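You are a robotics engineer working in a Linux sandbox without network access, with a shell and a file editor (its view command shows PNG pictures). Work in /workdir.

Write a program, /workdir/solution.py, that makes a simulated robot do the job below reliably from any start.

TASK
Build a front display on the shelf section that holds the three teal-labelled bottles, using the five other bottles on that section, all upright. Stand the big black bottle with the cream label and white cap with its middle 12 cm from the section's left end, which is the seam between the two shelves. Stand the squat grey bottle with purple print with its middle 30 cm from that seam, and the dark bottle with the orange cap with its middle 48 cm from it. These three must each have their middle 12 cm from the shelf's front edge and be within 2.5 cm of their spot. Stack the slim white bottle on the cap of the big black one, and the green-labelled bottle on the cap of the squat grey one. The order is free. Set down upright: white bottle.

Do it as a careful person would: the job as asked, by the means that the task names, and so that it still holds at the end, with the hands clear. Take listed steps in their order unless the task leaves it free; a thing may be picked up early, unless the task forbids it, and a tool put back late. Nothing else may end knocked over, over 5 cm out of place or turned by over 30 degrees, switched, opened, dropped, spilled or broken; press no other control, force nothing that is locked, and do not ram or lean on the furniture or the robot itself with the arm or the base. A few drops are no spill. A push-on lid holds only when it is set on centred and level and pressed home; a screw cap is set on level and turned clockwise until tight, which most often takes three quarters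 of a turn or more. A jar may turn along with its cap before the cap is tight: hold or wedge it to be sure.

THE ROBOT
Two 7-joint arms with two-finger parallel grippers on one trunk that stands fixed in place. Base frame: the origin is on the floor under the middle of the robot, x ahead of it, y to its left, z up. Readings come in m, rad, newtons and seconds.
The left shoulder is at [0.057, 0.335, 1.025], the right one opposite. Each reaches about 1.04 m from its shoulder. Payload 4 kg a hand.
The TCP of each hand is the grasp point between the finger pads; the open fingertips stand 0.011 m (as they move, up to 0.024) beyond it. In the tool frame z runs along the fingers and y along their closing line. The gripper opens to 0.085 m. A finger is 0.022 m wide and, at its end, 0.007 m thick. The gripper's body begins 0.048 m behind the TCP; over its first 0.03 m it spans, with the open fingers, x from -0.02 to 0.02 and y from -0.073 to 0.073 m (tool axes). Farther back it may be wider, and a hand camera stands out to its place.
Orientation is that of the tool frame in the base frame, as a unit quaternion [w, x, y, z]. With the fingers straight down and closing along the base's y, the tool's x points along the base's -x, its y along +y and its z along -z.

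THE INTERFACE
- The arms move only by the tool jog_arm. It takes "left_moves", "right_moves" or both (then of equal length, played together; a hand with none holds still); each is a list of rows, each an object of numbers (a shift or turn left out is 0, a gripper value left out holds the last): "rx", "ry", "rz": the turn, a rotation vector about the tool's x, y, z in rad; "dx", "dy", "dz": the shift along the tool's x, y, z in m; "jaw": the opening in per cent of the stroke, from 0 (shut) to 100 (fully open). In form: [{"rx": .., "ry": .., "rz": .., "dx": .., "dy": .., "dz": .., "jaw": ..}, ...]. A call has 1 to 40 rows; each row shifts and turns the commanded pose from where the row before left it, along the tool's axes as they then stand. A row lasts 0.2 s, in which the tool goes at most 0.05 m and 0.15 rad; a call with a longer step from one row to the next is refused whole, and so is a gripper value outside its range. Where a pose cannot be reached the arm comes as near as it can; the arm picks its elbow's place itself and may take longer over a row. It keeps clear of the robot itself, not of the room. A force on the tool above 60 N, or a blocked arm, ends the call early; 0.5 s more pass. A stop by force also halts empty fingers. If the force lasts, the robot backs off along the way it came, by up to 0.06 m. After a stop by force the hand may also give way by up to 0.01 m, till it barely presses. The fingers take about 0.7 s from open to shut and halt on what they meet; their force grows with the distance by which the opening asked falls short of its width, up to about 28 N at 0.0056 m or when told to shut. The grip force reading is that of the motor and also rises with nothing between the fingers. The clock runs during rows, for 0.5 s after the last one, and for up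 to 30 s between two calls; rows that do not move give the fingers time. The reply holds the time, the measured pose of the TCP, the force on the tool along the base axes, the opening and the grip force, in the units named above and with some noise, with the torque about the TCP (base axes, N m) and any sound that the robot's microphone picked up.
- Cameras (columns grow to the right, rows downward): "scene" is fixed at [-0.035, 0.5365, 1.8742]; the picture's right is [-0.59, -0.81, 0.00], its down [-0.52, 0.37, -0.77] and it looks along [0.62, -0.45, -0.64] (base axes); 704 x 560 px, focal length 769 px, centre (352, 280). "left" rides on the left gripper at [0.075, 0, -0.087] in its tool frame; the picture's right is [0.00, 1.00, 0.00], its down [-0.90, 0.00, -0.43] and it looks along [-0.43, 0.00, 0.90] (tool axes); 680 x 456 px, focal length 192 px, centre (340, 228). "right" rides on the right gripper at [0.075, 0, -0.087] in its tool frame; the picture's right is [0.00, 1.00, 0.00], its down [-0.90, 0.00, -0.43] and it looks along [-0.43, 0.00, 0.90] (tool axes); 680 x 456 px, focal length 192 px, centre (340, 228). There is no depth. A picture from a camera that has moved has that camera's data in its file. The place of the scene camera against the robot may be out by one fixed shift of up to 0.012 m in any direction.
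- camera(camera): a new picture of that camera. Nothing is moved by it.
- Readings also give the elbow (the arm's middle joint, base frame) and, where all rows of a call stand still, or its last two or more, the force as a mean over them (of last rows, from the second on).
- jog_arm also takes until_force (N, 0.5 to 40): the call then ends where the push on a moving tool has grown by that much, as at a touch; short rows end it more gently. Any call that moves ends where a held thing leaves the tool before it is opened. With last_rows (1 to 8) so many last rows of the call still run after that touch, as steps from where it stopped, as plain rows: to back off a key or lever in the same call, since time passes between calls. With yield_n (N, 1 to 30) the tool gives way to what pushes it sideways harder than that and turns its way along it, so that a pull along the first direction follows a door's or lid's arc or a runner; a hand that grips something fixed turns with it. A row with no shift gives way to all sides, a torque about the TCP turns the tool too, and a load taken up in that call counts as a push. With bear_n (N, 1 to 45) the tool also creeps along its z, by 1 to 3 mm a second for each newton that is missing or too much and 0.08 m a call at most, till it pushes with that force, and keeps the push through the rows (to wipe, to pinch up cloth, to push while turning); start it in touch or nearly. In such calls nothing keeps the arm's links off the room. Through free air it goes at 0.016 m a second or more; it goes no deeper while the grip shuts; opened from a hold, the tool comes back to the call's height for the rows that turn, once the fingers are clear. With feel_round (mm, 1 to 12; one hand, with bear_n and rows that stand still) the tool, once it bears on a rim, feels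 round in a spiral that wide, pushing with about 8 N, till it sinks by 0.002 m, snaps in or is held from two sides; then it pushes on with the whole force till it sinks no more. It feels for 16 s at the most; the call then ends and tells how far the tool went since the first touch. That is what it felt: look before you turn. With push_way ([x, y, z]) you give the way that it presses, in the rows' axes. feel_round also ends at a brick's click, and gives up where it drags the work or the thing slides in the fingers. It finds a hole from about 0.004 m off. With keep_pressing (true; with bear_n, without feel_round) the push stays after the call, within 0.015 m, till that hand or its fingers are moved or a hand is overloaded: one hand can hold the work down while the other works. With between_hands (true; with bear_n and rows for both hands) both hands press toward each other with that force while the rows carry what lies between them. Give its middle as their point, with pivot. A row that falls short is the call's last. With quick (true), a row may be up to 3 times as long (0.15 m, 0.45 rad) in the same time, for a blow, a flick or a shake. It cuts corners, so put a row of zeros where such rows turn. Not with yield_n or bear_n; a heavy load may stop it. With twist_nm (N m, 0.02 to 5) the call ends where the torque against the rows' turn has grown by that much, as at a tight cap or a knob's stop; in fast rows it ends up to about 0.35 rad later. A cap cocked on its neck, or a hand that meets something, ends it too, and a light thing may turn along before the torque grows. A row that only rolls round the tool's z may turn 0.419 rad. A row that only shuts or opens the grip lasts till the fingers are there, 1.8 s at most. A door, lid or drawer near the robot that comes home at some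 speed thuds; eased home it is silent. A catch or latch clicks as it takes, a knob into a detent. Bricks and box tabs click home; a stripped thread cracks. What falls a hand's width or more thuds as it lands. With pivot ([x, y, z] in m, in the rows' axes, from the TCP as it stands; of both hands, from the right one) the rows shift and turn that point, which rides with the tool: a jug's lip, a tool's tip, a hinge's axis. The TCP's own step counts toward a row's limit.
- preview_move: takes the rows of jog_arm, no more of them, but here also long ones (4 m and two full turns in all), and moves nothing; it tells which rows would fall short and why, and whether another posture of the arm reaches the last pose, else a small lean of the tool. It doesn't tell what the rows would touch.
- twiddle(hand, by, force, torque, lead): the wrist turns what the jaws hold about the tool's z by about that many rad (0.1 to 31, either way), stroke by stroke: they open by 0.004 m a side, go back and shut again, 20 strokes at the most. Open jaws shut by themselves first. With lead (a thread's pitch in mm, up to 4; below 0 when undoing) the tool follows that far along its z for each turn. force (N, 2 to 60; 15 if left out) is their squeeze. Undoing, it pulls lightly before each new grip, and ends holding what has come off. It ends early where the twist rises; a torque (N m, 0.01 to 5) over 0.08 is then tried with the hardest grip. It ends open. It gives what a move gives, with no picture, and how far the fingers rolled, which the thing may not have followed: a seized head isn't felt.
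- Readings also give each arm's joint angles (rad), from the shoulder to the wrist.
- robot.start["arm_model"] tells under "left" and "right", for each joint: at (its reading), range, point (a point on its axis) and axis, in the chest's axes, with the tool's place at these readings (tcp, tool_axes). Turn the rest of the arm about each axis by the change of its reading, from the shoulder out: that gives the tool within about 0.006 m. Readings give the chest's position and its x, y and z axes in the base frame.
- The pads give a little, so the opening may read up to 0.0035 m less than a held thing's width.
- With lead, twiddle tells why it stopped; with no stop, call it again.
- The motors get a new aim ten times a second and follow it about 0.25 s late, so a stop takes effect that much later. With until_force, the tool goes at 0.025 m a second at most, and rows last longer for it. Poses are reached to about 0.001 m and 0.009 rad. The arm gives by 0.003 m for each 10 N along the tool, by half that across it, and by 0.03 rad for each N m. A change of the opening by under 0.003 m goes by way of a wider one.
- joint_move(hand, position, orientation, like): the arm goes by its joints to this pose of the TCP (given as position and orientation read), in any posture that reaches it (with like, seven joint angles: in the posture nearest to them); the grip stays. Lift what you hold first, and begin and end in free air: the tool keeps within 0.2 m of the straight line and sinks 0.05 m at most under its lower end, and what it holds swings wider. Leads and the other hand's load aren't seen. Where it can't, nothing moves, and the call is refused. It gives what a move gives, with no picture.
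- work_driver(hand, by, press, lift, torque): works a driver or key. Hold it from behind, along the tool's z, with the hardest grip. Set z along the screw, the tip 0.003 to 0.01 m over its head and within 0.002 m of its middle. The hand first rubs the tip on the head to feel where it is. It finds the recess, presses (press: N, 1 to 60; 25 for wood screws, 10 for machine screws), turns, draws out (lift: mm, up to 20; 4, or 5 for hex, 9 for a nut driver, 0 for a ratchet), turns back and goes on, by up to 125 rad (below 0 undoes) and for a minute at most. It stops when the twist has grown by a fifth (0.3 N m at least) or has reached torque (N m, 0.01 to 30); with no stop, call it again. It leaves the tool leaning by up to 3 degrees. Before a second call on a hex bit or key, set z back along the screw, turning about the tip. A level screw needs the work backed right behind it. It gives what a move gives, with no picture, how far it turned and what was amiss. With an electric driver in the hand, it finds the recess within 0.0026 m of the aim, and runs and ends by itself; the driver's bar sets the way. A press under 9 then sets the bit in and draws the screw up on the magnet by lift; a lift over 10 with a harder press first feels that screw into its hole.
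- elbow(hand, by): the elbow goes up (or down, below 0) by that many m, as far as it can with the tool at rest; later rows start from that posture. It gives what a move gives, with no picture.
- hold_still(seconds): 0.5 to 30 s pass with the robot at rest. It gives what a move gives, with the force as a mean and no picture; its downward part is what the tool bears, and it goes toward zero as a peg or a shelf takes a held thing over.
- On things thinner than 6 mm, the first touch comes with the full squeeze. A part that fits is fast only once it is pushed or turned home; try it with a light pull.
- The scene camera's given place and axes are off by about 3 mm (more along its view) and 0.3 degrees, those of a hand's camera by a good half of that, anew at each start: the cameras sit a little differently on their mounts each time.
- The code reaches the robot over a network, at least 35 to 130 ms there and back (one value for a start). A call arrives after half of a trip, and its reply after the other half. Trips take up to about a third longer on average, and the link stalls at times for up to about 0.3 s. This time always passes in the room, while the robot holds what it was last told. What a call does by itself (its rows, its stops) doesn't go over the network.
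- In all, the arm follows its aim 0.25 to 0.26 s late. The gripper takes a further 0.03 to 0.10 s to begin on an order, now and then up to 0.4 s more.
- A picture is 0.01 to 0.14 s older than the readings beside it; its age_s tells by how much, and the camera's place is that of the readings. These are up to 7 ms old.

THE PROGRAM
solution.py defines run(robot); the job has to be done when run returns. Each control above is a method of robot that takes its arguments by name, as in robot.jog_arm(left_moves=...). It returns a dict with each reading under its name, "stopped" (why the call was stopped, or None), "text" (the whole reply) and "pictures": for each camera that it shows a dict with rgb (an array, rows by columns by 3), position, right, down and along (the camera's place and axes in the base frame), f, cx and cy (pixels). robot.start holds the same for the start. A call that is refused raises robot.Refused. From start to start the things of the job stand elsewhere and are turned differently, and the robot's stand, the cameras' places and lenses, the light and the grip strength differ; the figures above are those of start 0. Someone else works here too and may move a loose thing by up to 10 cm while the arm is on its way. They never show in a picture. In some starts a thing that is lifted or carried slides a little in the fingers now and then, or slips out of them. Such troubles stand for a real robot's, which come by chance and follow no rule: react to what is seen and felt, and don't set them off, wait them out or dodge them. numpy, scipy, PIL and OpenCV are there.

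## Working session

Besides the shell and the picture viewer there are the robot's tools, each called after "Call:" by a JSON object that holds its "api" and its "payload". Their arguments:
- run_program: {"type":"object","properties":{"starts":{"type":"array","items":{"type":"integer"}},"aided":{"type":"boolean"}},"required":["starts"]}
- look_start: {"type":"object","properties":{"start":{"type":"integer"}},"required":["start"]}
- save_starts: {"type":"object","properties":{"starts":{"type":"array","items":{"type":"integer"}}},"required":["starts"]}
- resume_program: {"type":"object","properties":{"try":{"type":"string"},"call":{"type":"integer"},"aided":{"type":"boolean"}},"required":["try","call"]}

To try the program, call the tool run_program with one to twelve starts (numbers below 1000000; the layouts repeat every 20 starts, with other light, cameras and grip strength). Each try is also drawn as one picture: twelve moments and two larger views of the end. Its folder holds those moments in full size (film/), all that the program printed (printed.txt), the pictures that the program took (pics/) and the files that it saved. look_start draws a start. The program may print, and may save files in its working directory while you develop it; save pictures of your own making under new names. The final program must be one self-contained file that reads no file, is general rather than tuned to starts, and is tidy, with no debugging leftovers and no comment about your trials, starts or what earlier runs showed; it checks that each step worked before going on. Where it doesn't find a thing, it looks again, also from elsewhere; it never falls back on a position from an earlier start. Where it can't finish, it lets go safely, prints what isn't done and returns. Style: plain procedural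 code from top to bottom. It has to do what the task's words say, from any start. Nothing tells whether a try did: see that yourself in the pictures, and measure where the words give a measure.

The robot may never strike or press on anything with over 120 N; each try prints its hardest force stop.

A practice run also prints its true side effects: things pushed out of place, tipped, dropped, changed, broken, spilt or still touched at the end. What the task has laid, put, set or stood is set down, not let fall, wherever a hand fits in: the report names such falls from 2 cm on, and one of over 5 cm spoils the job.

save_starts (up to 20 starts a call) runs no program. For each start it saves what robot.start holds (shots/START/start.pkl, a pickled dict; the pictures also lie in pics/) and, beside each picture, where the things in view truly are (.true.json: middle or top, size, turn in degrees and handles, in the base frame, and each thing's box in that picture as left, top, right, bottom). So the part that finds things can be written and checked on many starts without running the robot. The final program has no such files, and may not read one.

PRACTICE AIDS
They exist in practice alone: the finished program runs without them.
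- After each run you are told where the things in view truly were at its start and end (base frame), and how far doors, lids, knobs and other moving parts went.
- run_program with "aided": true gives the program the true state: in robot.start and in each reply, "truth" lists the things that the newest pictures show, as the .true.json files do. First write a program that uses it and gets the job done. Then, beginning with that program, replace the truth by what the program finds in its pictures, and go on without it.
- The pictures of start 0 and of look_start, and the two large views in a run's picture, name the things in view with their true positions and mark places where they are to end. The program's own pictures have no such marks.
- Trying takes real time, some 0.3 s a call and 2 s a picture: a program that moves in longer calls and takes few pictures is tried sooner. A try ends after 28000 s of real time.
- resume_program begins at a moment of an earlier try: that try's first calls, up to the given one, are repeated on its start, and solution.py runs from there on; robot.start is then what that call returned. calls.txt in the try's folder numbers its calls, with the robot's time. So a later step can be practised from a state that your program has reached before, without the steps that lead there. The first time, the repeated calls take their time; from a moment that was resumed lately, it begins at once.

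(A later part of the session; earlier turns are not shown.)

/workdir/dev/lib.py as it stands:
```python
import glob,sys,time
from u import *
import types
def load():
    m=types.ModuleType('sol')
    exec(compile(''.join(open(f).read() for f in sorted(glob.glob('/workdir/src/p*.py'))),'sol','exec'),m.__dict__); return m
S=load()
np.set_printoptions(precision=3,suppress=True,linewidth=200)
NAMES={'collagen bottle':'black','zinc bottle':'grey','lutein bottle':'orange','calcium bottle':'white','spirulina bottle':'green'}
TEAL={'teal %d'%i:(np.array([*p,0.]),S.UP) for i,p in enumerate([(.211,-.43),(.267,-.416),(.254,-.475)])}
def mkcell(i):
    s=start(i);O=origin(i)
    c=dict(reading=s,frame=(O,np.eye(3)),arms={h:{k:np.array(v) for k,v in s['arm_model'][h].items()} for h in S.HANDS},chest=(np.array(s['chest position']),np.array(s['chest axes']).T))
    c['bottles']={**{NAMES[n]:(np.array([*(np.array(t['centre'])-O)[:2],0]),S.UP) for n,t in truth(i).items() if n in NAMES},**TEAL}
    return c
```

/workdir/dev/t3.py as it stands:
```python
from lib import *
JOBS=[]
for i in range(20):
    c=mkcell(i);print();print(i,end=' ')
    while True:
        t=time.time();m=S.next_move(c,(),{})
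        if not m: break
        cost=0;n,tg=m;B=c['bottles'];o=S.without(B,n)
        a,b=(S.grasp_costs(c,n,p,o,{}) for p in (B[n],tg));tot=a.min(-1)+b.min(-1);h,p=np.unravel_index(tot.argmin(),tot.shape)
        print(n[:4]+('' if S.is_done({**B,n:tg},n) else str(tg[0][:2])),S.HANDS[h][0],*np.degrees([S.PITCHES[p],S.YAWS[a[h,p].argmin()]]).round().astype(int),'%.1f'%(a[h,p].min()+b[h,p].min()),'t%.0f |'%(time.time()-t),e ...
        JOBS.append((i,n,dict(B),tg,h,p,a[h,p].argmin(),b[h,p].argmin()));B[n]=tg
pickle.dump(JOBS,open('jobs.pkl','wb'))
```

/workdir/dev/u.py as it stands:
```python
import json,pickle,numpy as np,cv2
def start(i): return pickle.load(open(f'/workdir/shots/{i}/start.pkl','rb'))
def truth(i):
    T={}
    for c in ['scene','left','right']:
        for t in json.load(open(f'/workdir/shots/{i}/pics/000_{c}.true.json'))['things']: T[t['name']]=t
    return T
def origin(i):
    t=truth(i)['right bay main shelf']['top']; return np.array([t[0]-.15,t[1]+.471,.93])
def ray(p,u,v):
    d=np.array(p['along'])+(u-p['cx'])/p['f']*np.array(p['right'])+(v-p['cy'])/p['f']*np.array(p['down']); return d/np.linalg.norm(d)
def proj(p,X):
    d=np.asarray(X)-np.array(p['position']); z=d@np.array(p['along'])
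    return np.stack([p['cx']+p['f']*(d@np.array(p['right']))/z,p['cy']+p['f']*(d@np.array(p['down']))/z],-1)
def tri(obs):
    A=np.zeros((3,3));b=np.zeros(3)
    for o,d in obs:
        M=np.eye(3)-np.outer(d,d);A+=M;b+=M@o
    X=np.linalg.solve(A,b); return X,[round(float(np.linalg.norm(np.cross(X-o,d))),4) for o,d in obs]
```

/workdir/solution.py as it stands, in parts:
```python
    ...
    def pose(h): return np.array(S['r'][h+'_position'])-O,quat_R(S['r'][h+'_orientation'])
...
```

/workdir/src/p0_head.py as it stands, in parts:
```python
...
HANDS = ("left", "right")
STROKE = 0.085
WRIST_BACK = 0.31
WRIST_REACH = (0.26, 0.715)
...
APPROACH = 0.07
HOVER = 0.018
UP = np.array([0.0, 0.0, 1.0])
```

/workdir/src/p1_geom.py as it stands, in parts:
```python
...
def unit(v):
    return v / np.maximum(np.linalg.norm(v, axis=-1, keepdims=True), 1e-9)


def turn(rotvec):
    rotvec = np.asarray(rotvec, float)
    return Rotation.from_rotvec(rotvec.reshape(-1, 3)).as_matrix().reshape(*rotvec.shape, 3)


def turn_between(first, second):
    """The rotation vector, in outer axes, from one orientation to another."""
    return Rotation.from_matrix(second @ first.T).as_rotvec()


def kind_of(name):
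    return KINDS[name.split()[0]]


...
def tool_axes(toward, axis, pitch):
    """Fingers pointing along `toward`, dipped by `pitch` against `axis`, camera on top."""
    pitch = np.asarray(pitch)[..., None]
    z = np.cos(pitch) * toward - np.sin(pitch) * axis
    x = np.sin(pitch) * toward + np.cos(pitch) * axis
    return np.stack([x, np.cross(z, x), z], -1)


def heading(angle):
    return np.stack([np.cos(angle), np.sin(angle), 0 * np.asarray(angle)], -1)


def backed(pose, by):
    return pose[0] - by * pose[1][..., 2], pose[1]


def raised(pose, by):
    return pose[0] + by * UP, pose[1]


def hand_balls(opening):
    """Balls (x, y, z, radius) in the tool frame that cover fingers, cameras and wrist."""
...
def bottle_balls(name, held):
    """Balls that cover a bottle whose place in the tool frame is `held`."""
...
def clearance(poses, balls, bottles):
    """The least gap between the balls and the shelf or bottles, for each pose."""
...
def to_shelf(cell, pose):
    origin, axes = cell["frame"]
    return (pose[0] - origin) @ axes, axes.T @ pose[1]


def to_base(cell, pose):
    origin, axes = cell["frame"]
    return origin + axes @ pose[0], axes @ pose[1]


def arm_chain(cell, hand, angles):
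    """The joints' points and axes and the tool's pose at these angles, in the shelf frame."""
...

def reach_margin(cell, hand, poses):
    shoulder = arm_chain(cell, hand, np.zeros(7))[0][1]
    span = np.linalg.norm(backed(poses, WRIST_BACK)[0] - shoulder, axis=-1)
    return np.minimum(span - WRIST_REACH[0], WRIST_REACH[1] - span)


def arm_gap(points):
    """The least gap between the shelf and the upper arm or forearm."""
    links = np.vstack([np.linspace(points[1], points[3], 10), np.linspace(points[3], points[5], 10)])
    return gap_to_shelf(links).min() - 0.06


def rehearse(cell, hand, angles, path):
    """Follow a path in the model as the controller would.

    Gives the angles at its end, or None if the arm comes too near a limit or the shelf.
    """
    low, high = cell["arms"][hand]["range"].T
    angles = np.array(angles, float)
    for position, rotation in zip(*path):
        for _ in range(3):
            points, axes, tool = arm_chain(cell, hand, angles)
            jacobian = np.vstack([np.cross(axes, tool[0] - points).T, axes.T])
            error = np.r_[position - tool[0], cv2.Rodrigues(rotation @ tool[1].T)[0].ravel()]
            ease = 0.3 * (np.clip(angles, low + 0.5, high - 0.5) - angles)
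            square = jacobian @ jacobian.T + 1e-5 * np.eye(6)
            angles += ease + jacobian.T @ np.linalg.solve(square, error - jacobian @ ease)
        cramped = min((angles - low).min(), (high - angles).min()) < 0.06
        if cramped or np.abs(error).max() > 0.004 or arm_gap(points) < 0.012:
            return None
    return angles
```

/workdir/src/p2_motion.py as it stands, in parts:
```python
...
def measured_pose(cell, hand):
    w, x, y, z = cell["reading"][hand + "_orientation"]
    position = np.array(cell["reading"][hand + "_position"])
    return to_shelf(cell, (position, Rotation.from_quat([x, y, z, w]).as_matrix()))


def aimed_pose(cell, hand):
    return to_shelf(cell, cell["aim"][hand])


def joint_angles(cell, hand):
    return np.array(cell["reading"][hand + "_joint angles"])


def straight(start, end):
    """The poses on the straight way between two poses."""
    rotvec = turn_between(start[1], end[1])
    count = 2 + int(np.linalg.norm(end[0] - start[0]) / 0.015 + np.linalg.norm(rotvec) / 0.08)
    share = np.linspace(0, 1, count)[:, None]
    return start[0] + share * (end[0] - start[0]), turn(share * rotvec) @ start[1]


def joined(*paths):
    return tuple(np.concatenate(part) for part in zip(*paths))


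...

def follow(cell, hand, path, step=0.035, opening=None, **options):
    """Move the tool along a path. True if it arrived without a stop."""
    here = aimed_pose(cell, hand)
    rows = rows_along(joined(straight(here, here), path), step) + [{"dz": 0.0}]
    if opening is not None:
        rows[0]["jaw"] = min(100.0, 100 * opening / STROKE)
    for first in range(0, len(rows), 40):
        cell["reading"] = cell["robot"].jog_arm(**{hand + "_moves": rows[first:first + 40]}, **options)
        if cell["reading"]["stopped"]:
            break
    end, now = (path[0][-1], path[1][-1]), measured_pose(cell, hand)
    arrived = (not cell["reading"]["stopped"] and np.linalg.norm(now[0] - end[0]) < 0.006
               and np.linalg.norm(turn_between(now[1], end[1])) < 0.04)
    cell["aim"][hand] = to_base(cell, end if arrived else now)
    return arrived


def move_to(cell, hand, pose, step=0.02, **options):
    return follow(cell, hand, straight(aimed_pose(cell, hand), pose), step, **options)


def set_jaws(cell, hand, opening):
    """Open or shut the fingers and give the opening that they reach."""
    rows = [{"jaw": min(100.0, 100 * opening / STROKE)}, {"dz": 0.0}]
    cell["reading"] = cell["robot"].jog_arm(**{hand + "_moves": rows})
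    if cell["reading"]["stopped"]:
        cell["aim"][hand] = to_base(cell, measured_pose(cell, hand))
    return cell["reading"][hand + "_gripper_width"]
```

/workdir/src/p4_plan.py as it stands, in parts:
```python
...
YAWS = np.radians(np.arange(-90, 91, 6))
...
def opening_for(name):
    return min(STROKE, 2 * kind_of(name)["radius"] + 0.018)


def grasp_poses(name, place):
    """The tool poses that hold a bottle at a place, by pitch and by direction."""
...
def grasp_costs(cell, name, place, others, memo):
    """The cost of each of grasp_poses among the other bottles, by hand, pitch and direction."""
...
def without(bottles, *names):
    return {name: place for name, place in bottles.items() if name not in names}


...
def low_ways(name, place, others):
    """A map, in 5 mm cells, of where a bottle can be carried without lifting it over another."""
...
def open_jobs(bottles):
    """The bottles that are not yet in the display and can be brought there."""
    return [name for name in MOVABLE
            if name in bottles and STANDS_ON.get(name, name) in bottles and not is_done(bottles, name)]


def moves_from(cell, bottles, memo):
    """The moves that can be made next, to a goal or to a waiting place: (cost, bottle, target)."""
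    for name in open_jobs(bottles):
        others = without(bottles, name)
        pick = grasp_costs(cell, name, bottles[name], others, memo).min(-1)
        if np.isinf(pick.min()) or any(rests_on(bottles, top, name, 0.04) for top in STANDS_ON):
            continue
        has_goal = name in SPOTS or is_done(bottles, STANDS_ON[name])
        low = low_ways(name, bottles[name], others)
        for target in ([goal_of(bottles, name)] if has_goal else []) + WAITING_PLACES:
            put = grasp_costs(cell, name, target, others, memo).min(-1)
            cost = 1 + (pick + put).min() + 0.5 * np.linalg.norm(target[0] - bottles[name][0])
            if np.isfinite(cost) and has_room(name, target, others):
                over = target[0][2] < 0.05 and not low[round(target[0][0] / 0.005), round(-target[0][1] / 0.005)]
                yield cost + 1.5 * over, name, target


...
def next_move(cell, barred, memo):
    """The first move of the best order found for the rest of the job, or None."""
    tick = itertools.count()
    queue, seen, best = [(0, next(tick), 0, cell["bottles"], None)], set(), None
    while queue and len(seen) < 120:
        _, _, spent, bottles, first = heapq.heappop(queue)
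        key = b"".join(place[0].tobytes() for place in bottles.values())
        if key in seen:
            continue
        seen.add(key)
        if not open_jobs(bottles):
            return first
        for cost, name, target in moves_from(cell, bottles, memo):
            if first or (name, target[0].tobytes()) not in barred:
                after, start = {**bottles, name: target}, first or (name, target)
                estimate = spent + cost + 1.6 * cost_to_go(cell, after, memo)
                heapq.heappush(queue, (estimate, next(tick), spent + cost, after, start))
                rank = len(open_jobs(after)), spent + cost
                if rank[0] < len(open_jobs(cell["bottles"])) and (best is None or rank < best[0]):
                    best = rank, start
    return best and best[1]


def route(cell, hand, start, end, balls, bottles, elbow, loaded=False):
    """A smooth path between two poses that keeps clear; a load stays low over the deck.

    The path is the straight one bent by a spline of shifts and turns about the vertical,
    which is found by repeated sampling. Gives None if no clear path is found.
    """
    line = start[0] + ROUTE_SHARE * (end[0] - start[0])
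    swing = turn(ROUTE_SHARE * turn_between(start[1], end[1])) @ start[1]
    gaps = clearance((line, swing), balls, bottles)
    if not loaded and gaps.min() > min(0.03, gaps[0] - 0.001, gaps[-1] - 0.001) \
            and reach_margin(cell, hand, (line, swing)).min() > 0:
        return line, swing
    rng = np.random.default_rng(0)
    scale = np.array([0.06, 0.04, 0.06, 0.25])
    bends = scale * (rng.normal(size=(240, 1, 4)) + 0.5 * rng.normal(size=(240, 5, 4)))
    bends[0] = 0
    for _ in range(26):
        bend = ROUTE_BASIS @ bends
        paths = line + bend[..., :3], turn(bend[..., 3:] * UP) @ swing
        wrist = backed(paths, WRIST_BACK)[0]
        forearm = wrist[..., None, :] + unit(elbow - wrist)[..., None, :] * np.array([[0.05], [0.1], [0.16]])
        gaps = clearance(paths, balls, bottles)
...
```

```bash
cd /workdir/src; python3 - <<'E'
s=open('p4_plan.py').read()
s=s.replace('''        low = low_ways(name, bottles[name], others)
''','''        low = low_ways(name, bottles[name], others)
        clutter = 0.4 * sum(bottles[other][0][0] < 0.15 for other in open_jobs(bottles) if other != name)
''').replace("yield cost + 1.5 * over,","yield cost + clutter + 1.5 * over,").replace("1.6 * cost_to_go","1.3 * cost_to_go")
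open('p4_plan.py','w').write(s)
E
cd ../dev; python3 t3.py | cut -c1-230; cat > t4.py <<'E'
from lib import *
import sys
rng=np.random.default_rng(int(sys.argv[1]))
JOBS=pickle.load(open('jobs.pkl','rb'));cells={i:mkcell(i) for i in range(20)}
JOBS=[j for j in JOBS if j[0] in (0,2,6,8,11,12,19)]
def ik(c,h,pose,q):
    q=q.copy()
    for _ in range(100):
        P,A,t=S.arm_chain(c,h,q);J=np.vstack([np.cross(A,t[0]-P).T,A.T]);e=np.r_[pose[0]-t[0],S.turn_between(t[1],pose[1])]
        d=J.T@np.linalg.solve(J@J.T+1e-4*np.eye(6),e);q+=d*min(1,.3/np.abs(d).max())
        if np.abs(e).max()<1e-4: return q,P
def sim(c,h,q,path):
    lo,hi=c['arms'][h]['range'].T;q=q.copy();m=0;v=0;g=1
    for p,R in zip(*path):
        q0=q.copy()
        for _ in range(2):
            P,A,t=S.arm_chain(c,h,q);J=np.vstack([np.cross(A,t[0]-P).T,A.T]);e=np.r_[p-t[0],cv2.Rodrigues(R@t[1].T)[0].ravel()]
            q+=J.T@np.linalg.solve(J@J.T+1e-5*np.eye(6),e)
        m=max(m,np.abs(q[::2]).max(),abs(q[1])+.85,abs(q[5])+1);v=max(v,np.abs(q-q0).max());g=min(g,S.arm_gap(P))
    return m,v,g
t0=time.time()
while time.time()-t0<400:
    y,z,yaw,pit=rng.uniform(.3,.55),rng.uniform(1.15,1.3),rng.uniform(-.8,.2),rng.uniform(.1,.6)
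    c=cells[0];pose=S.to_shelf(c,(np.array([.32,y,z]),S.tool_axes(S.heading(yaw),S.UP,pit)))
    if S.reach_margin(c,'left',pose)<.03: continue
    r=ik(c,'left',pose,np.array([rng.uniform(-1.5,1.5),rng.uniform(-1,1),rng.uniform(-1.5,1.5),2.2,rng.uniform(-1.5,1.5),rng.uniform(-1,1),rng.uniform(-1.5,1.5)]))
    if r is None or np.abs(r[0][::2]).max()>2.2 or r[1][3][2]<.25: continue
    res=[]
    for i,n,B,tg,h,p,a,b in JOBS:
        c=dict(cells[i]);g0=[x[p,a] for x in S.grasp_poses(n,B[n])];g1=[x[p,b] for x in S.grasp_poses(n,tg)]
        if h==1:
            M=np.diag([1,-1,1.]);f=lambda g:S.to_shelf(c,(M@S.to_base(c,g)[0],M@g[1]@M));g0,g1=f(g0),f(g1)
        rd=S.arm_chain(c,'left',r[0])[2];W=[rd,S.backed(g0,.07),g0,g1,S.backed(g1,.07),rd]
        path=S.joined(*[S.straight(u,v) for u,v in zip(W,W[1:])]);res.append(sim(c,'left',r[0],(path[0][::2],path[1][::2])))
        if sum(x[0]>2.55 for x in res)>12: break
    else:
        res=np.array(res);print((res[:,0]>2.55).sum(),'%.2f %.2f %.3f'%(res[:,0].mean(),res[:,1].mean(),np.sort(res[:,2])[2]),np.round([y,z,yaw,pit],2),r[0].round(2),(r[1][3]+origin(0)).round(2),flush=True)
E
(OMP_NUM_THREADS=1 python3 t4.py 1 > o1 & OMP_NUM_THREADS=1 python3 t4.py 2 > o2; wait); echo; cat o1 o2 | sort -n | head -24; python3 -c "
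from lib import *
c=mkcell(0);q=np.array([.3,-.5,.7,2,.4,.6,.2])
print(S.to_base(c,S.arm_chain(c,'left',q)[2]));print(S.to_base(c,S.arm_chain(c,'right',q*[1,1,1,1,1,1,1])[2]))"
```

```text
0 gree[ 0.2  -0.57] r 25 -18 0.1 t2 | oran l 25 -18 0.0 t1 | blac l 25 0 0.0 t1 | whit l 25 18 0.1 t1 | grey r 15 36 0.9 t0 | gree r 25 30 0.1 t0 | 
1 oran l 25 0 0.0 t3 | gree[ 0.2  -0.57] r 25 -18 0.2 t2 | blac l 25 0 0.0 t1 | whit l 35 0 0.2 t1 | grey r 15 36 0.9 t0 | gree r 25 30 0.1 t0 | 
2 oran l 25 -30 0.0 t5 | blac l 25 0 0.1 t4 | grey r 25 0 0.0 t2 | whit l 35 -72 2.4 t0 | gree l 25 -84 2.2 t0 | 
3 oran l 25 18 0.0 t3 | blac l 25 0 0.1 t2 | gree[ 0.2  -0.03] l 25 -12 0.3 t1 | whit l 25 6 0.0 t1 | grey r 25 0 0.0 t0 | gree l 25 -30 0.1 t0 | 
4 gree[ 0.2  -0.57] r 25 -18 0.1 t2 | oran l 25 6 0.0 t1 | blac l 25 0 0.0 t1 | whit l 35 0 0.2 t1 | grey r 15 36 0.9 t0 | gree r 25 30 0.1 t0 | 
5 gree[ 0.2  -0.57] l 25 -18 0.1 t2 | oran l 25 12 0.0 t1 | blac l 25 0 0.0 t1 | whit l 35 0 0.2 t1 | grey r 15 36 0.9 t0 | gree r 25 30 0.1 t0 | 
6 gree[ 0.2  -0.57] r 25 -12 0.2 t2 | oran l 25 6 0.0 t1 | blac l 25 0 0.0 t1 | whit l 25 0 0.0 t1 | grey r 15 36 0.9 t0 | gree r 25 30 0.1 t0 | 
7 oran l 25 -6 0.0 t2 | blac l 25 0 0.0 t2 | gree[ 0.2  -0.03] l 25 -12 0.4 t1 | whit l 25 0 0.0 t1 | grey r 25 0 0.0 t0 | gree l 25 -30 0.1 t0 | 
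8 gree[ 0.2  -0.57] l 25 -12 0.2 t2 | oran l 25 -24 0.0 t1 | blac l 25 0 0.0 t1 | whit l 25 12 0.0 t1 | grey r 15 36 0.9 t0 | gree r 25 30 0.1 t0 | 
9 oran l 25 0 0.0 t6 | blac l 25 0 0.0 t5 | gree[ 0.2  -0.03] l 25 -6 2.6 t2 | whit l 25 0 0.0 t1 | grey r 25 0 0.0 t0 | gree l 25 -30 0.1 t0 | 
10 gree[ 0.2  -0.57] r 25 -18 0.1 t2 | oran l 25 0 0.0 t1 | blac l 25 0 0.0 t1 | whit l 25 12 0.1 t1 | grey r 15 36 0.9 t0 | gree r 25 30 0.1 t0 | 
11 gree[ 0.2  -0.57] l 25 -12 0.1 t2 | oran l 25 12 0.0 t1 | blac l 25 0 0.0 t1 | whit l 25 6 0.0 t1 | grey r 15 36 0.9 t0 | gree r 25 30 0.1 t0 | 
12 gree[ 0.2  -0.57] r 25 -18 0.1 t2 | oran r 25 6 0.1 t1 | blac l 35 0 0.1 t1 | whit r 25 18 0.0 t1 | grey r 15 36 0.9 t0 | gree r 25 42 0.1 t0 | 
13 oran l 25 0 0.0 t2 | blac l 25 0 0.0 t1 | gree[ 0.2  -0.03] l 25 -12 1.2 t1 | whit l 25 0 0.0 t1 | grey r 25 0 0.0 t0 | gree l 25 -30 0.1 t0 | 
14 oran l 25 -6 0.0 t1 | blac l 25 0 0.0 t1 | gree[ 0.2  -0.03] l 25 -12 0.5 t1 | whit l 25 6 0.0 t1 | grey r 25 0 0.0 t0 | gree l 25 -30 0.1 t0 | 
15 gree[ 0.2  -0.57] l 25 -12 0.1 t2 | oran l 25 0 0.0 t1 | blac l 25 0 0.0 t1 | whit l 35 0 0.2 t1 | grey r 15 36 0.9 t0 | gree r 25 30 0.1 t0 | 
16 gree[ 0.2  -0.57] r 25 -12 0.2 t2 | oran l 25 -24 0.1 t1 | blac l 25 0 0.0 t1 | whit l 25 6 0.0 t1 | grey r 15 36 0.9 t0 | gree r 25 30 0.1 t0 | 
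17 gree[ 0.2  -0.57] r 25 -18 0.1 t2 | oran l 25 -18 0.1 t1 | blac l 25 0 0.0 t1 | whit l 25 12 0.1 t1 | grey r 15 36 0.9 t0 | gree r 25 30 0.1 t0 | 
18 gree[ 0.2  -0.57] r 25 -12 0.2 t2 | oran l 25 0 0.0 t1 | blac l 25 0 0.0 t1 | whit l 25 6 0.0 t1 | grey r 15 36 0.9 t0 | gree r 25 30 0.1 t0 | 
19 gree[ 0.2  -0.57] r 25 -18 0.1 t2 | oran l 25 -6 0.0 t1 | blac l 25 0 0.0 t1 | whit l 25 12 0.3 t1 | grey r 15 36 0.9 t0 | gree r 25 30 0.1 t0 | 

12 2.68 0.31 0.013 [ 0.32  1.21 -0.53  0.29] [-0.52 -0.51  0.55  2.34  2.1  -1.38 -1.3 ] [-0.12  0.23  1.39]
12 2.69 0.26 0.026 [0.54 1.22 0.04 0.23] [-1.09 -0.25  0.54  2.25  1.89 -1.42 -1.13] [0.01 0.24 1.43]
(array([0.404, 0.584, 1.206]), array([[ 0.633,  0.195,  0.749],
       [-0.068, -0.95 ,  0.304],
       [ 0.771, -0.244, -0.589]]))
(array([ 0.404, -0.584,  1.206]), array([[ 0.633, -0.195,  0.749],
       [ 0.068, -0.95 , -0.305],
       [ 0.771,  0.244, -0.588]]))
```

```bash
cd /workdir/dev; python3 - <<'E'
s=open('t4.py').read()
s=s.replace("q+=J.T@np.linalg.solve(J@J.T+1e-5*np.eye(6),e)\n        m=","ea=.4*(np.clip(q,lo+.5,hi-.5)-q);q+=ea+J.T@np.linalg.solve(J@J.T+1e-5*np.eye(6),e-J@ea)\n        m=")
s=s.replace("sum(x[0]>2.55 for x in res)>12","sum(x[0]>2.75 or x[2]<.015 for x in res)>10")
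s=s.replace("res=np.array(res);print((res[:,0]>2.55).sum(),","res=np.array(res);OUT.append((r[0],res));print(((res[:,0]>2.75)|(res[:,2]<.015)).sum(),(res[:,0]>2.5).sum(),")
s=s.replace("t0=time.time()","t0=time.time();OUT=[]").replace("<400","<500")
s=s.replace("rng.uniform(-1.5,1.5),rng.uniform(-1,1),rng.uniform(-1.5,1.5),2.2","rng.uniform(-2,2),rng.uniform(-1,1),rng.uniform(-2,2),2.2").replace(">2.2 or",">2.5 or").replace("r[1][3][2]<.25","r[1][3][2]<.2")
s+="pickle.dump(OUT,open('post%s.pkl'%sys.argv[1],'wb'))\n"
open('t4.py','w').write(s)
E
(OMP_NUM_THREADS=1 python3 t4.py 1 > o1 & OMP_NUM_THREADS=1 python3 t4.py 2 > o2; wait); cat o1 o2 | wc -l; cat o1 o2 | sort -n | head -24
```

```text
17
5 21 2.55 0.37 0.026 [ 0.35  1.16 -0.7   0.28] [-2.16  1.3  -2.36  2.32  0.34  0.68  0.46] [-0.18  0.66  1.14]
6 41 2.68 0.36 0.005 [ 0.31  1.17 -0.73  0.41] [-0.76 -0.3   0.38  2.29  2.16 -1.59 -1.08] [-0.03  0.25  1.43]
8 21 2.65 0.34 0.022 [ 0.41  1.18 -0.32  0.41] [-0.78 -0.39  0.56  2.3   2.16 -1.39 -1.22] [-0.06  0.23  1.42]
8 22 2.68 0.36 0.024 [ 0.34  1.19 -0.52  0.5 ] [-0.71 -0.45  0.39  2.2   2.22 -1.45 -1.4 ] [-0.08  0.22  1.4 ]
8 23 2.60 0.40 0.020 [ 0.4   1.15 -0.54  0.31] [-2.5   1.1  -2.14  2.29 -0.13  0.68  1.05] [-0.25  0.54  1.22]
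8 23 2.69 0.29 0.020 [ 0.54  1.2  -0.05  0.26] [-0.89 -0.18  0.75  2.24  1.95 -1.46 -1.04] [0.01 0.28 1.44]
9 18 2.53 0.49 0.020 [ 0.32  1.18 -0.67  0.29] [-2.37  1.08 -2.33  2.33 -0.14  0.6   0.88] [-0.22  0.58  1.23]
9 21 2.62 0.30 0.009 [ 0.32  1.21 -0.53  0.29] [-0.38 -0.56  0.6   2.34  2.12 -1.28 -1.36] [-0.15  0.26  1.38]
9 21 2.65 0.34 0.025 [ 0.44  1.16 -0.24  0.49] [-0.87 -0.35  0.5   2.28  2.19 -1.34 -1.25] [-0.04  0.23  1.42]
10 12 2.58 0.26 0.019 [0.52 1.29 0.1  0.15] [-0.77 -0.49  0.61  2.21  1.91 -1.14 -1.4 ] [-0.08  0.2   1.4 ]
10 18 2.59 0.40 0.026 [ 0.36  1.17 -0.55  0.36] [-2.32  1.18 -2.41  2.29  0.29  0.68  0.42] [-0.22  0.6   1.19]
10 19 2.61 0.25 0.012 [ 0.38  1.25 -0.24  0.1 ] [-0.54 -0.63  0.63  2.38  1.95 -1.21 -1.33] [-0.15  0.21  1.37]
10 19 2.62 0.26 0.011 [0.53 1.22 0.03 0.17] [-0.63 -0.36  0.87  2.32  1.9  -1.24 -1.11] [-0.06  0.25  1.42]
10 21 2.63 0.40 0.027 [ 0.34  1.24 -0.64  0.29] [-2.33  1.08 -2.45  2.14  0.01  0.75  0.62] [-0.21  0.59  1.23]
10 28 2.61 0.37 0.011 [ 0.46  1.15 -0.43  0.13] [-2.5   1.28 -2.03  2.31 -0.08  0.57  1.13] [-0.27  0.56  1.15]
10 41 2.70 0.34 0.021 [ 0.45  1.17 -0.34  0.39] [-0.83 -0.23  0.64  2.23  2.14 -1.52 -1.08] [-0.01  0.27  1.44]
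10 41 2.79 0.33 -0.004 [ 0.52  1.21 -0.14  0.12] [-0.73 -0.1   0.98  2.3   1.9  -1.66 -0.88] [0.03 0.31 1.44]
```

```bash
cd /workdir/src; python3 - <<'E'
s=open('p1_geom.py').read()
a=s.index('def reach_margin'); b=s.index('def arm_gap')
s=s[:a]+'''def reach_margin(cell, hand, poses):
    """How far the wrist is inside the arm's reach, and clear of the other hand at rest."""
    shoulder = arm_chain(cell, hand, READY)[0][1]
    idle_joints, _, idle_tool = arm_chain(cell, HANDS[hand == "left"], READY)
    span = np.linalg.norm(backed(poses, WRIST_BACK)[0] - shoulder, axis=-1)
    margin = np.minimum(span - WRIST_REACH[0], WRIST_REACH[1] - span)
    for idle, by in itertools.product(np.linspace(idle_joints[5], idle_tool[0], 3), (0.1, WRIST_BACK)):
        margin = np.minimum(margin, np.linalg.norm(backed(poses, by)[0] - idle, axis=-1) - 0.19)
    return margin


'''+s[b:]
a=s.index('def rehearse')
s=s[:a]+'''def step_toward(cell, hand, angles, pose):
    """One step of the least joint motion toward a pose, easing off the joints' limits."""
    low, high = cell["arms"][hand]["range"].T
    points, axes, tool = arm_chain(cell, hand, angles)
    jacobian = np.vstack([np.cross(axes, tool[0] - points).T, axes.T])
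    error = np.r_[pose[0] - tool[0], cv2.Rodrigues(pose[1] @ tool[1].T)[0].ravel()]
    ease = 0.3 * (np.clip(angles, low + 0.5, high - 0.5) - angles)
    square = jacobian @ jacobian.T + 1e-5 * np.eye(6)
    step = ease + jacobian.T @ np.linalg.solve(square, error - jacobian @ ease)
    return angles + step / max(1, np.abs(step).max() / 0.4), points, np.abs(error).max()


def slack_of(cell, hand, angles):
    low, high = cell["arms"][hand]["range"].T
    return np.minimum(angles - low, high - angles)


def postures_at(cell, hand, pose):
    """Different postures that reach a pose, the least twisted first."""
    found = []
    for swivel, twist, bend in itertools.product((0, -0.7, 0.7, -1.5, 1.5), (0, -1.4, 1.4), (-0.7, 0.7)):
        angles = np.array([swivel, 0.5 + 0.4 * abs(swivel), swivel, 1.9, twist, bend, READY[6] - twist])
        for _ in range(25):
            angles, points, error = step_toward(cell, hand, angles, pose)
            if error < 0.001:
                break
        fresh = all(np.abs(angles - other).max() > 0.4 for other in found)
        if error < 0.001 and fresh and slack_of(cell, hand, angles).min() > 0.05 and points[3, 2] > points[1, 2]:
            found.append(angles)
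    return sorted(found, key=lambda angles: np.square(angles[::2]).sum())


def rehearse(cell, hand, angles, path):
    """Follow a path in the model as the controller would, and give the strain of it.

    The strain grows near the joints' limits, near the shelf and where a joint has to race.
    It is infinite if the arm cannot follow.
    """
    strain = 0
    for pose in zip(*path):
        before = angles
        for _ in range(2):
            angles, points, error = step_toward(cell, hand, angles, pose)
        slack, gap = slack_of(cell, hand, angles), arm_gap(points)
        if slack.min() < 0.04 or error > 0.01 or gap < 0.008:
            return np.inf
        strain = max(strain, 4 * max(0, 0.65 - np.delete(slack, 3).min()) + 30 * max(0, 0.05 - gap)
                     + np.abs(angles - before).max())
    return strain


def swing_is_clear(cell, hand, start, end, bottles):
    """Whether the arm can go by its joints from one posture to another."""
    chains = [arm_chain(cell, hand, angles) for angles in np.linspace(start, end, 14)]
    poses = tuple(np.array([chain[2][i] for chain in chains]) for i in (0, 1))
    aside = np.cross(poses[0] - poses[0][0], unit(poses[0][-1] - poses[0][0]))
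    return (np.linalg.norm(aside, axis=1).max() < 0.18 and poses[0][:, 2].min() > poses[0][[0, -1], 2].min() - 0.04
            and min(arm_gap(chain[0]) for chain in chains) > 0.02
            and clearance(poses, hand_balls(STROKE), bottles).min() > 0.025)
'''
open('p1_geom.py','w').write(s)
s=open('p0_head.py').read()
s=s.replace("STROKE = ","READY = np.array([-0.2, -0.9, 0.0, 2.35, 0.0, 0.5, 0.0])\nSTROKE = ")
open('p0_head.py','w').write(s)
E
cat >> p2_motion.py <<'E'


def swing_to(cell, hand, angles):
    """Go by the joints to a posture. True if the tool got to that posture's pose."""
    pose = arm_chain(cell, hand, angles)[2]
    position, rotation = to_base(cell, pose)
    x, y, z, w = Rotation.from_matrix(rotation).as_quat().tolist()
    try:
        cell["reading"] = cell["robot"].joint_move(hand=hand, position=position.tolist(),
                                                   orientation=[w, x, y, z], like=angles.tolist())
    except cell["robot"].Refused:
        return False
    return settle_aim(cell, hand, pose)
E
python3 - <<'E'
s=open('p2_motion.py').read()
a=s.index("    end, now = (path"); b=s.index("def move_to")
s=s[:a]+"    return settle_aim(cell, hand, (path[0][-1], path[1][-1]))\n\n\n"+s[b:]
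s=s.replace('''def follow(''','''def settle_aim(cell, hand, pose):
    """Note where the tool is commanded after a move. True if it got to the pose."""
    now = measured_pose(cell, hand)
    arrived = (not cell["reading"]["stopped"] and np.linalg.norm(now[0] - pose[0]) < 0.007
               and np.linalg.norm(turn_between(now[1], pose[1])) < 0.04)
    cell["aim"][hand] = to_base(cell, pose if arrived else now)
    return arrived


def follow(''')
open('p2_motion.py','w').write(s)
E
cat >> p4_plan.py <<'E'


def lookout_pose(cell, hand, pose):
    """A pose in the free air before the shelf that looks toward the given one."""
    fingers = pose[1][:, 2]
    yaw = np.clip(np.arctan2(fingers[1], abs(fingers[0])), -0.6, 0.6)
    position = pose[0] - max(0.1, pose[0][0]) * heading(yaw)
    lookout = np.array([0, position[1], max(0.19, position[2] + 0.06)]), tool_axes(heading(yaw), UP, 0.4)
    shoulder = arm_chain(cell, hand, READY)[0][1]
    for _ in range(10):
        if reach_margin(cell, hand, lookout) > 0.015:
            break
        wrist = backed(lookout, WRIST_BACK)[0]
        ease = UP if np.linalg.norm(wrist - shoulder) < 0.3 else unit((shoulder - wrist) * [1, 1, 0])
        lookout = lookout[0] + 0.02 * ease, lookout[1]
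    return lookout


def best_posture(cell, hand, path):
    """The posture, reachable from the ready one, that follows a path with the least strain."""
    best = np.inf, None
    for angles in postures_at(cell, hand, (path[0][0], path[1][0])):
        if best[0] > 0.25 and swing_is_clear(cell, hand, READY, angles, cell["bottles"]):
            best = min(best, (rehearse(cell, hand, angles, path), angles), key=lambda option: option[0])
    return best


def place_in_tool(pose, place):
    return (place[0] - pose[0]) @ pose[1], place[1] @ pose[1]


def loaded_balls(name, held):
    return np.vstack([hand_balls(2 * kind_of(name)["radius"]), bottle_balls(name, held)])


def plan_transfer(cell, name, target, memo):
    """Choose hand, grasp, posture and paths that bring a bottle to a place, or None."""
    bottles = cell["bottles"]
    source, others, empty = bottles[name], without(bottles, name), hand_balls(opening_for(name))
    pick, put = (grasp_costs(cell, name, place, others, memo) for place in (source, target))
    costs = pick[..., :, None] + put[..., None, :] + 0.05 * np.abs(YAWS[:, None] - YAWS)
    best = np.inf, None
    for _ in range(8):
        h, pitch, i, j = np.unravel_index(costs.argmin(), costs.shape)
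        cost, hand = costs[h, pitch, i, j], HANDS[h]
        if cost + 0.8 >= best[0]:
            break
        costs[h, pitch, max(0, i - 2):i + 3, max(0, j - 4):j + 5] = np.inf
        grasp = tuple(part[pitch, i] for part in grasp_poses(name, source))
        release = tuple(part[pitch, j] for part in grasp_poses(name, target))
        near, lifted, hover, away = backed(grasp, APPROACH), raised(grasp, HOVER), raised(release, HOVER), backed(release, APPROACH)
        reach = route(cell, hand, lookout_pose(cell, hand, grasp), near, empty, bottles)
        carry = reach and route(cell, hand, lifted, hover, loaded_balls(name, place_in_tool(grasp, source)), others, True)
        if carry:
            whole = joined(reach, straight(near, grasp), carry, straight(hover, away),
                           straight(away, lookout_pose(cell, hand, release)))
            strain, posture = best_posture(cell, hand, whole)
            if cost + strain < best[0]:
                best = cost + strain, dict(hand=hand, posture=posture, reach=reach, grasp=grasp, release=release)
    return best[1]
E
python3 - <<'E'
s=open('p4_plan.py').read()
s=s.replace("balls, bottles, elbow, loaded=False","balls, bottles, loaded=False")
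s=s.replace("    rng = np.random.default_rng(0)\n","    elbow = arm_chain(cell, hand, READY)[0][1] + [0.15, 0, 0.27]\n    rng = np.random.default_rng(0)\n")
open('p4_plan.py','w').write(s)
E
cd ../dev; cat > t5.py <<'E'
from lib import *
c=mkcell(0);print(S.to_base(c,S.arm_chain(c,'left',S.READY)[2]))
bp=S.best_posture;rt=S.route
def bp2(*a):
    r=bp(*a);print(' strain %.2f'%r[0],end='');return r
def rt2(c,h,a,b,balls,B,loaded=False):
    r=rt(c,h,a,b,balls,B,loaded)
    print(' [none]' if r is None else ' [gap %.0f z+%.0f x%.0f]'%(1000*S.clearance(r,balls,B).min(),1000*(r[0][:,2].max()-max(a[0][2],b[0][2])),1000*r[0][:,0].min()),end='');return r
S.best_posture=bp2;S.route=rt2
for i in map(int,sys.argv[1:]):
    c=mkcell(i);print('start',i)
    while True:
        t=time.time();memo={};m=S.next_move(c,(),memo)
        if not m: break
        n,tg=m;print(' ',n,tg[0],end='');p=S.plan_transfer(c,n,tg,memo);print('',p and (p['hand'],p['posture'].round(1)),'t %.1f'%(time.time()-t));c['bottles'][n]=tg
E
python3 t5.py 0 2 11 8
```

```text
(array([0.325, 0.383, 1.209]), array([[ 0.363,  0.199,  0.91 ],
       [ 0.073, -0.98 ,  0.185],
       [ 0.929, -0.   , -0.37 ]]))
start 0
  green [ 0.2  -0.57  0.  ] [gap 35 z+0 x0] [gap 18 z+6 x123] strain 0.06 ('left', array([ 0.5,  0.1, -0.1,  2.2, -0.7, -0.4,  0.6])) t 2.7
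  orange [ 0.12 -0.48  0.  ] [gap 35 z+0 x0] [gap 18 z+5 x116] strain 0.16 ('left', array([-0.1, -0. , -0.1,  2.3,  0.4, -0.3, -0.3])) t 1.7
  black [ 0.12 -0.12  0.  ] [gap 35 z+0 x0] [gap 5 z+5 x115] strain 0.08 ('left', array([ 0.1, -0.1, -0. ,  2.3, -0.3, -0.3,  0.2])) t 1.5
  white [ 0.12  -0.12   0.117] [gap 34 z+0 x0] [gap 18 z+5 x116] strain 0.06 ('left', array([-1.4, -1.1, -1.3,  1.7, -0.6,  0.6, -0.5])) t 1.3
  grey [ 0.12 -0.3   0.  ] [gap 33 z+0 x0] [gap 7 z+95 x50] strain inf [gap 33 z+0 x0] [gap 7 z+95 x50] strain 0.94 [gap 33 z+0 x0] [gap 7 z+8 x45] strain inf [gap 35 z+0 x0] [gap 7 z+68 x47] strain 1.93 ('right', array([-0. ,  0.4,  1. ,  1.9, -1.5,  1.6,  2.2])) t 3.8
  green [ 0.12  -0.3    0.088] [gap 35 z+0 x0] [gap 18 z+11 x116] strain 0.07 ('right', array([-0.3,  0.1,  0.2,  2.2,  1.5, -0.9, -1. ])) t 0.9
start 2
  orange [ 0.12 -0.48  0.  ] [gap 30 z+0 x0] [gap 18 z+5 x116] strain 0.85 [gap 35 z+0 x0] [gap 18 z+7 x113] strain inf [gap 30 z+0 x0] [gap 18 z+5 x115] strain 0.07 ('left', array([-0.1, -0.6, -0.1,  2.4, -0.1,  0.2,  0.1])) t 7.3
  black [ 0.12 -0.12  0.  ] [gap 30 z+0 x0] [gap 5 z+5 x116] strain 0.11 ('left', array([ 0.4, -0.7,  0.7,  2.4, -0. ,  0.2,  0.5])) t 4.0
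  grey [ 0.12 -0.3   0.  ] [gap 35 z+0 x0] [gap 12 z+107 x116] strain 0.13 ('right', array([-0.7, -0.8, -1. ,  2.3, -0.8,  0.2,  0.1])) t 2.1
  white [ 0.12  -0.12   0.117] [gap 10 z+0 x0] [gap 11 z+5 x116] strain 0.94 [gap 10 z+0 x0] [gap 11 z+5 x116] strain 0.94 ('left', array([ 1.2, -1.2,  0.9,  2.3,  0.8,  0.6,  0.1])) t 2.9
  green [ 0.12  -0.3    0.088] [gap 11 z+87 x-46] [gap 12 z+15 x116] strain 1.20 [gap 11 z+87 x-46] [gap 12 z+16 x117] strain 1.56 [gap 11 z+87 x-46] [gap 12 z+18 x117] strain inf [gap 13 z+45 x0] [gap 10 z+61 x116] strain inf [gap 13 z+45 x0] [gap 10 z+62 x117] strain inf [gap 13 z+45 x0] [gap 10 z+58 x117] strain inf ('left', array([ 1. , -0.9,  1. ,  2.4, -0. ,  0.2,  0.8])) t 7.5
start 11
  green [ 0.2  -0.57  0.  ] [gap 35 z+0 x0] [gap 18 z+7 x127] strain 0.09 ('left', array([ 0.3,  0.2,  0. ,  2. , -0.3, -0.3,  0.3])) t 2.7
  orange [ 0.12 -0.48  0.  ] [gap 35 z+0 x0] [gap 18 z+4 x113] strain 0.13 ('left', array([ 0.4,  0.2,  0.3,  2.1, -0.8, -0.3,  0.6])) t 1.7
  black [ 0.12 -0.12  0.  ] [gap 35 z+0 x0] [gap 16 z+6 x115] strain 0.05 ('left', array([-0.4,  0.2, -0.2,  2.1,  0.6, -0.3, -0.5])) t 1.4
  white [ 0.12  -0.12   0.117] [gap 36 z+0 x0] [gap 18 z+5 x115] strain 0.09 ('left', array([ 0.3,  0.3, -0.3,  1.9, -1.3, -0.7,  1. ])) t 1.2
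  grey [ 0.12 -0.3   0.  ] [gap 33 z+0 x0] [gap 7 z+94 x49] strain 0.18 ('right', array([-0.8,  0.4, -0.4,  1.8,  1.7, -0.8, -1.1])) t 1.1
  green [ 0.12  -0.3    0.088] [gap 35 z+0 x0] [gap 18 z+12 x116] strain 0.08 ('right', array([-0.9,  0.5, -1.2,  1.9,  0.6, -0.1, -0.1])) t 0.9
start 8
  green [ 0.2  -0.57  0.  ] [gap 35 z+0 x0] [gap 18 z+7 x126] strain 0.07 ('left', array([ 0.4, -0.4,  0.2,  2.4,  0.1, -0. ,  0. ])) t 2.8
  orange [ 0.12 -0.48  0.  ] [gap 35 z+0 x0] [gap 18 z+5 x113] strain 1.49 [gap 30 z+0 x0] [gap 18 z+5 x115] strain 0.78 ('left', array([-0.1,  0.2,  1.2,  2.1, -1.4,  1.6,  2.3])) t 2.7
  black [ 0.12 -0.12  0.  ] [gap 35 z+0 x0] [gap 5 z+7 x116] strain 0.15 ('left', array([ 0.8, -0.7,  1.2,  2.4,  0.7, -0. , -0.1])) t 1.5
  white [ 0.12  -0.12   0.117] [gap 36 z+0 x0] [gap 18 z+5 x115] strain 0.19 ('left', array([ 0.6, -0.2, -0.2,  2.4, -1.5, -0.8,  1. ])) t 1.3
  grey [ 0.12 -0.3   0.  ] [gap 33 z+0 x0] [gap 7 z+93 x48] strain 0.22 ('right', array([-0.5, -0.2, -0.1,  2.4,  1.6, -0.9, -1. ])) t 1.1
  green [ 0.12  -0.3    0.088] [gap 35 z+0 x0] [gap 18 z+11 x116] strain 0.05 ('right', array([ 0.8, -0.2,  0.3,  2.4,  0. , -0.2,  0.1])) t 1.0
```

```bash
cd /workdir/src; cat > p5_job.py <<'E'


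# ---------------------------------------------------------------- the job

def go_ready(cell, hand):
    """Draw a hand out of the shelf and bring its arm to the ready posture."""
    if np.abs(joint_angles(cell, hand) - READY).max() < 0.3:
        return True
    balls, ready = hand_balls(STROKE), arm_chain(cell, hand, READY)[2]
    for _ in range(4):
        here = aimed_pose(cell, hand)
        if here[0][0] < 0.03 and swing_is_clear(cell, hand, joint_angles(cell, hand), READY, cell["bottles"]):
            break
        goal = lookout_pose(cell, hand, here)
        if np.linalg.norm(goal[0] - here[0]) < 0.12 and here[0][0] < 0.03:
            goal = ready
        path = route(cell, hand, here, goal, balls, cell["bottles"])
        follow(cell, hand, path or straight(here, backed(here, 0.04)))
    return swing_to(cell, hand, READY)


def take_up(cell, name, plan):
    hand, grasp, source = plan["hand"], plan["grasp"], cell["bottles"][name]
    if not swing_to(cell, hand, plan["posture"]):
        return None
    set_jaws(cell, hand, opening_for(name))
    if look(cell, hand):
        return None
    if not follow(cell, hand, plan["reach"]) or look(cell, hand):
        return None
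    grasp = grasp[0] + cell["bottles"][name][0] - source[0], grasp[1]
    if move_to(cell, hand, grasp, 0.015) and not look(cell, hand):
        if abs(set_jaws(cell, hand, 0) - 2 * kind_of(name)["radius"]) < 0.005:
            return place_in_tool(measured_pose(cell, hand), cell["bottles"].pop(name))
        set_jaws(cell, hand, opening_for(name))
    move_to(cell, hand, backed(grasp, APPROACH))
    return None


def pose_for(held, target, rotation):
    rotation = turn(np.cross(rotation @ held[1], target[1])) @ rotation
    return target[0] - rotation @ held[0], rotation


def transfer(cell, name, target, plan):
    hand = plan["hand"]
    held = take_up(cell, name, plan)
    if held is None:
        return
    ok = move_to(cell, hand, raised(aimed_pose(cell, hand), HOVER), 0.008)
    if ok:
        held = held_place(cell, hand, name, held)
        path = route(cell, hand, aimed_pose(cell, hand), raised(pose_for(held, target, plan["release"][1]), HOVER),
                     loaded_balls(name, held), cell["bottles"], True)
        ok = path and follow(cell, hand, path, 0.02)
    if ok:
        held = held_place(cell, hand, name, held)
        release = pose_for(held, target, plan["release"][1])
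        ok = move_to(cell, hand, raised(release, 0.01), 0.008)
    if ok:
        move_to(cell, hand, raised(release, -0.008), 0.003, until_force=3)
    set_jaws(cell, hand, opening_for(name))
    look(cell, hand)
    move_to(cell, hand, backed(aimed_pose(cell, hand), APPROACH), 0.015)
    look(cell, hand)


def survey(cell):
    for hand, ys in (("left", (-0.05, -0.27)), ("right", (-0.68, -0.48))):
        for y in ys:
            pose = lookout_pose(cell, hand, (np.array([0.1, y, 0]), tool_axes(heading(0), UP, 0.4)))
            for angles in postures_at(cell, hand, pose):
                if swing_is_clear(cell, hand, joint_angles(cell, hand), angles, cell["bottles"]):
                    swing_to(cell, hand, angles)
                    set_jaws(cell, hand, STROKE)
                    look(cell, hand)
                    break
        go_ready(cell, hand)


def run(robot):
    start = robot.start
    cell = dict(robot=robot, reading=start, frame=(np.zeros(3), np.eye(3)), bottles={},
                chest=(np.array(start["chest position"]), np.array(start["chest axes"]).T),
                arms={hand: {key: np.array(value) for key, value in start["arm_model"][hand].items()} for hand in HANDS})
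    cell["aim"] = {hand: measured_pose(cell, hand) for hand in HANDS}
    for hand in HANDS:
        position, rotation = aimed_pose(cell, hand)
        move_to(cell, hand, (np.array([0.27, *position[1:]]), rotation), 0.035)
        swing_to(cell, hand, READY)
    find_shelf(cell)
    survey(cell)
    for _ in range(16):
        memo, barred = {}, set()
        plan = None
        while not plan and len(barred) < 3:
            move = next_move(cell, barred, memo)
            if not move:
                return
            barred.add((move[0], move[1][0].tobytes()))
            plan = plan_transfer(cell, *move, memo)
        if not plan:
            return
        transfer(cell, *move, plan)
        go_ready(cell, plan["hand"])
E
cat > stub.py <<'E'


def find_shelf(cell):
    cell['frame'] = (DEV['O'], np.eye(3))
    cell['reading'] = cell['robot'].hold_still(seconds=0.5)
    for i, p in enumerate([(.211, -.43), (.267, -.416), (.254, -.475)]):
        cell['bottles']['teal %d' % i] = (np.array([*p, 0.]), UP)
    for h in HANDS: look(cell, h)


def look(cell, hand):
    cell['robot'].camera(camera=hand); changed = False
    for n, p in DEV['true'].items():
        old = cell['bottles'].get(n)
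        changed |= old is None or np.linalg.norm(old[0] - p[0]) > .006
        cell['bottles'][n] = (p[0], UP) if p[1][2] > .99 else p
        if p[0][2] < -.05: del cell['bottles'][n]
    return changed


def held_place(cell, hand, name, held):
    cell['robot'].camera(camera=hand)
    return place_in_tool(measured_pose(cell, hand), DEV['true'][name])
E
cat > hooks.py <<'E'


# ======== development hooks ========
import pickle as _pk, time as _time, traceback as _tb
np.set_printoptions(precision=3, suppress=True, linewidth=250)
DEV = dict(true={}, log=[], cell=None, name=None, t=0, out=[])
_N = {'collagen bottle': 'black', 'zinc bottle': 'grey', 'lutein bottle': 'orange', 'calcium bottle': 'white', 'spirulina bottle': 'green'}
def say(*a): DEV['out'].append('%6.1f ' % DEV['t'] + ' '.join(map(str, a)))
def _truth(r):
    T = r.get('truth') or []
    for t in T:
        if 'main shelf' in t['name'] and 'O' not in DEV: DEV['O'] = np.array([t['top'][0] - .15, t['top'][1] + .471, .93])
    caps = [np.array(t['centre']) for t in T if t['name'] == 'bottle cap']
    for t in T:
        if t['name'] in _N and t['centre'][1] < DEV['O'][1] + .3:
            c = np.array(t['centre']); ax = UP
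            if t['tilt'] > 1 and caps:
                k = min(caps, key=lambda k: abs(np.linalg.norm(k - c) - .043))
                if np.linalg.norm(k - c) < .052: ax = unit(k - c)
            DEV['true'][_N[t['name']]] = (c - DEV['O'] - ax * max(t['size']) / 2, ax); DEV.setdefault('tilt', {})[_N[t['name']]] = t['tilt']
class _Robot:
    def __init__(s, r): s.r = r; s.start = r.start; s.Refused = r.Refused; _truth(r.start); s.last = r.start
    def __getattr__(s, k):
        def f(**kw):
            try: r = getattr(s.r, k)(**kw)
            except s.Refused as e: say('REFUSED', k, e); raise
            old = dict(DEV['true']); _truth(r); DEV['t'] = r.get('time_s', DEV['t'])
            if 'time_s' in r: s.last = r
            h = kw.get('hand') or kw.get('camera') or ('left' if 'left_moves' in kw else 'right')
            DEV['log'].append(dict(call=k, kw=kw, hand=h, name=DEV['name'], true=dict(DEV['true']), O=DEV.get('O'), truth=r.get('truth'), read={a: b for a, b in s.last.items() if a not in ('pictures', 'truth', 'arm_model')},
                pic={c: {a: b for a, b in p.items() if a != 'rgb'} for c, p in r.get('pictures', {}).items()}, belief=DEV['cell'] and dict(DEV['cell']['bottles']), frame=DEV['cell'] and DEV['cell']['frame']))
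            if k != 'camera' and 'time_s' in r:
                extra = [l[:110] for l in r['text'].split('\n') if not l.startswith(('left', 'right', 'chest', 'time', 'head'))]
                p = measured_pose({**DEV['cell'], 'reading': r}, h) if DEV['cell'] else (np.array(r[h + '_position']), np.eye(3))
                n = DEV['name']; rel = ''
                if n in DEV['true'] and r[h + '_grasp_force'] > 5:
                    rel = 'rel %s tilt %s' % (((DEV['true'][n][0] - p[0]) * 1000).round().astype(int), DEV['tilt'][n])
                say('  ', k[:5], h[0], p[0], 'w %.1f' % (1000 * r[h + '_gripper_width']), 'q', np.round(r[h + '_joint angles'], 1), rel, ('!! %s' % extra) if extra else '')
            elif k == 'camera': say('   camera', h, '#%d' % sum(l['call'] == 'camera' for l in DEV['log']))
            for n in old:
                if np.linalg.norm(old[n][0] - DEV['true'][n][0]) > .004 and not (n == DEV['name'] and s.last.get(h + '_grasp_force', 0) > 5 and s.last.get(h + '_gripper_width', 0) > .02):
                    say('TRUE MOVE', n, old[n][0], '->', *DEV['true'][n], DEV['tilt'][n])
            return r
        return f
def _short(v):
    if isinstance(v, dict): return {k: _short(x) for k, x in v.items() if k in ('hand', 'posture', 'grasp', 'release')} if 'posture' in v else {k: _short(x) for k, x in v.items()}
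    if isinstance(v, (tuple, list)): return [_short(x) for x in v]
    if isinstance(v, np.ndarray): return v.round(3).tolist() if v.ndim == 1 else ('z', v[:, 2].round(2).tolist()) if v.shape == (3, 3) else '...'
    if isinstance(v, (float, np.floating)): return round(float(v), 3)
    return v
def _wrap(k):
    g = globals()[k]
    def f(cell, *a, **kw):
        DEV['cell'] = cell; t = _time.process_time(); before = dict(cell['bottles'])
        if k == 'transfer': DEV['name'] = a[0]
        r = g(cell, *a, **kw)
        if k not in ('look', 'follow', 'swing_to') or bool(r) == (k == 'look'): say(k.upper(), _short(r), 'cpu %.1f' % (_time.process_time() - t))
        if k in ('look', 'survey'):
            for n in {*before, *cell['bottles']}:
                a_, b_ = before.get(n), cell['bottles'].get(n)
                if a_ is None or b_ is None or np.linalg.norm(a_[0] - b_[0]) > .003: say('   SEEN', n, _short(b_))
        if k == 'find_shelf': say('FRAME', cell['frame'][0], cell['frame'][1][:, 0])
        return r
    globals()[k] = f
for _k in ('next_move', 'plan_transfer', 'transfer', 'look', 'held_place', 'take_up', 'follow', 'swing_to', 'find_shelf', 'survey', 'carry', 'set_down', 'go_ready'):
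    if _k in globals(): _wrap(_k)
_run = run
def run(robot):
    try: _run(_Robot(robot))
    except Exception: say('CRASH', _tb.format_exc()); print('CRASH')
    finally:
        say('END belief', _short(DEV['cell']['bottles'])); say('END true', _short(DEV['true']))
        _pk.dump(DEV['log'], open('log.pkl', 'wb')); open('dev.txt', 'w').write('\n'.join(DEV['out']) + '\n')
E
cat > ../build.sh <<'E'
#!/bin/bash
cd /workdir/src; cat p*.py $@ > ../solution.py; python3 -m py_compile ../solution.py && wc -l ../solution.py
E
chmod +x ../build.sh; ../build.sh stub.py hooks.py
```

```text
827 ../solution.py
```

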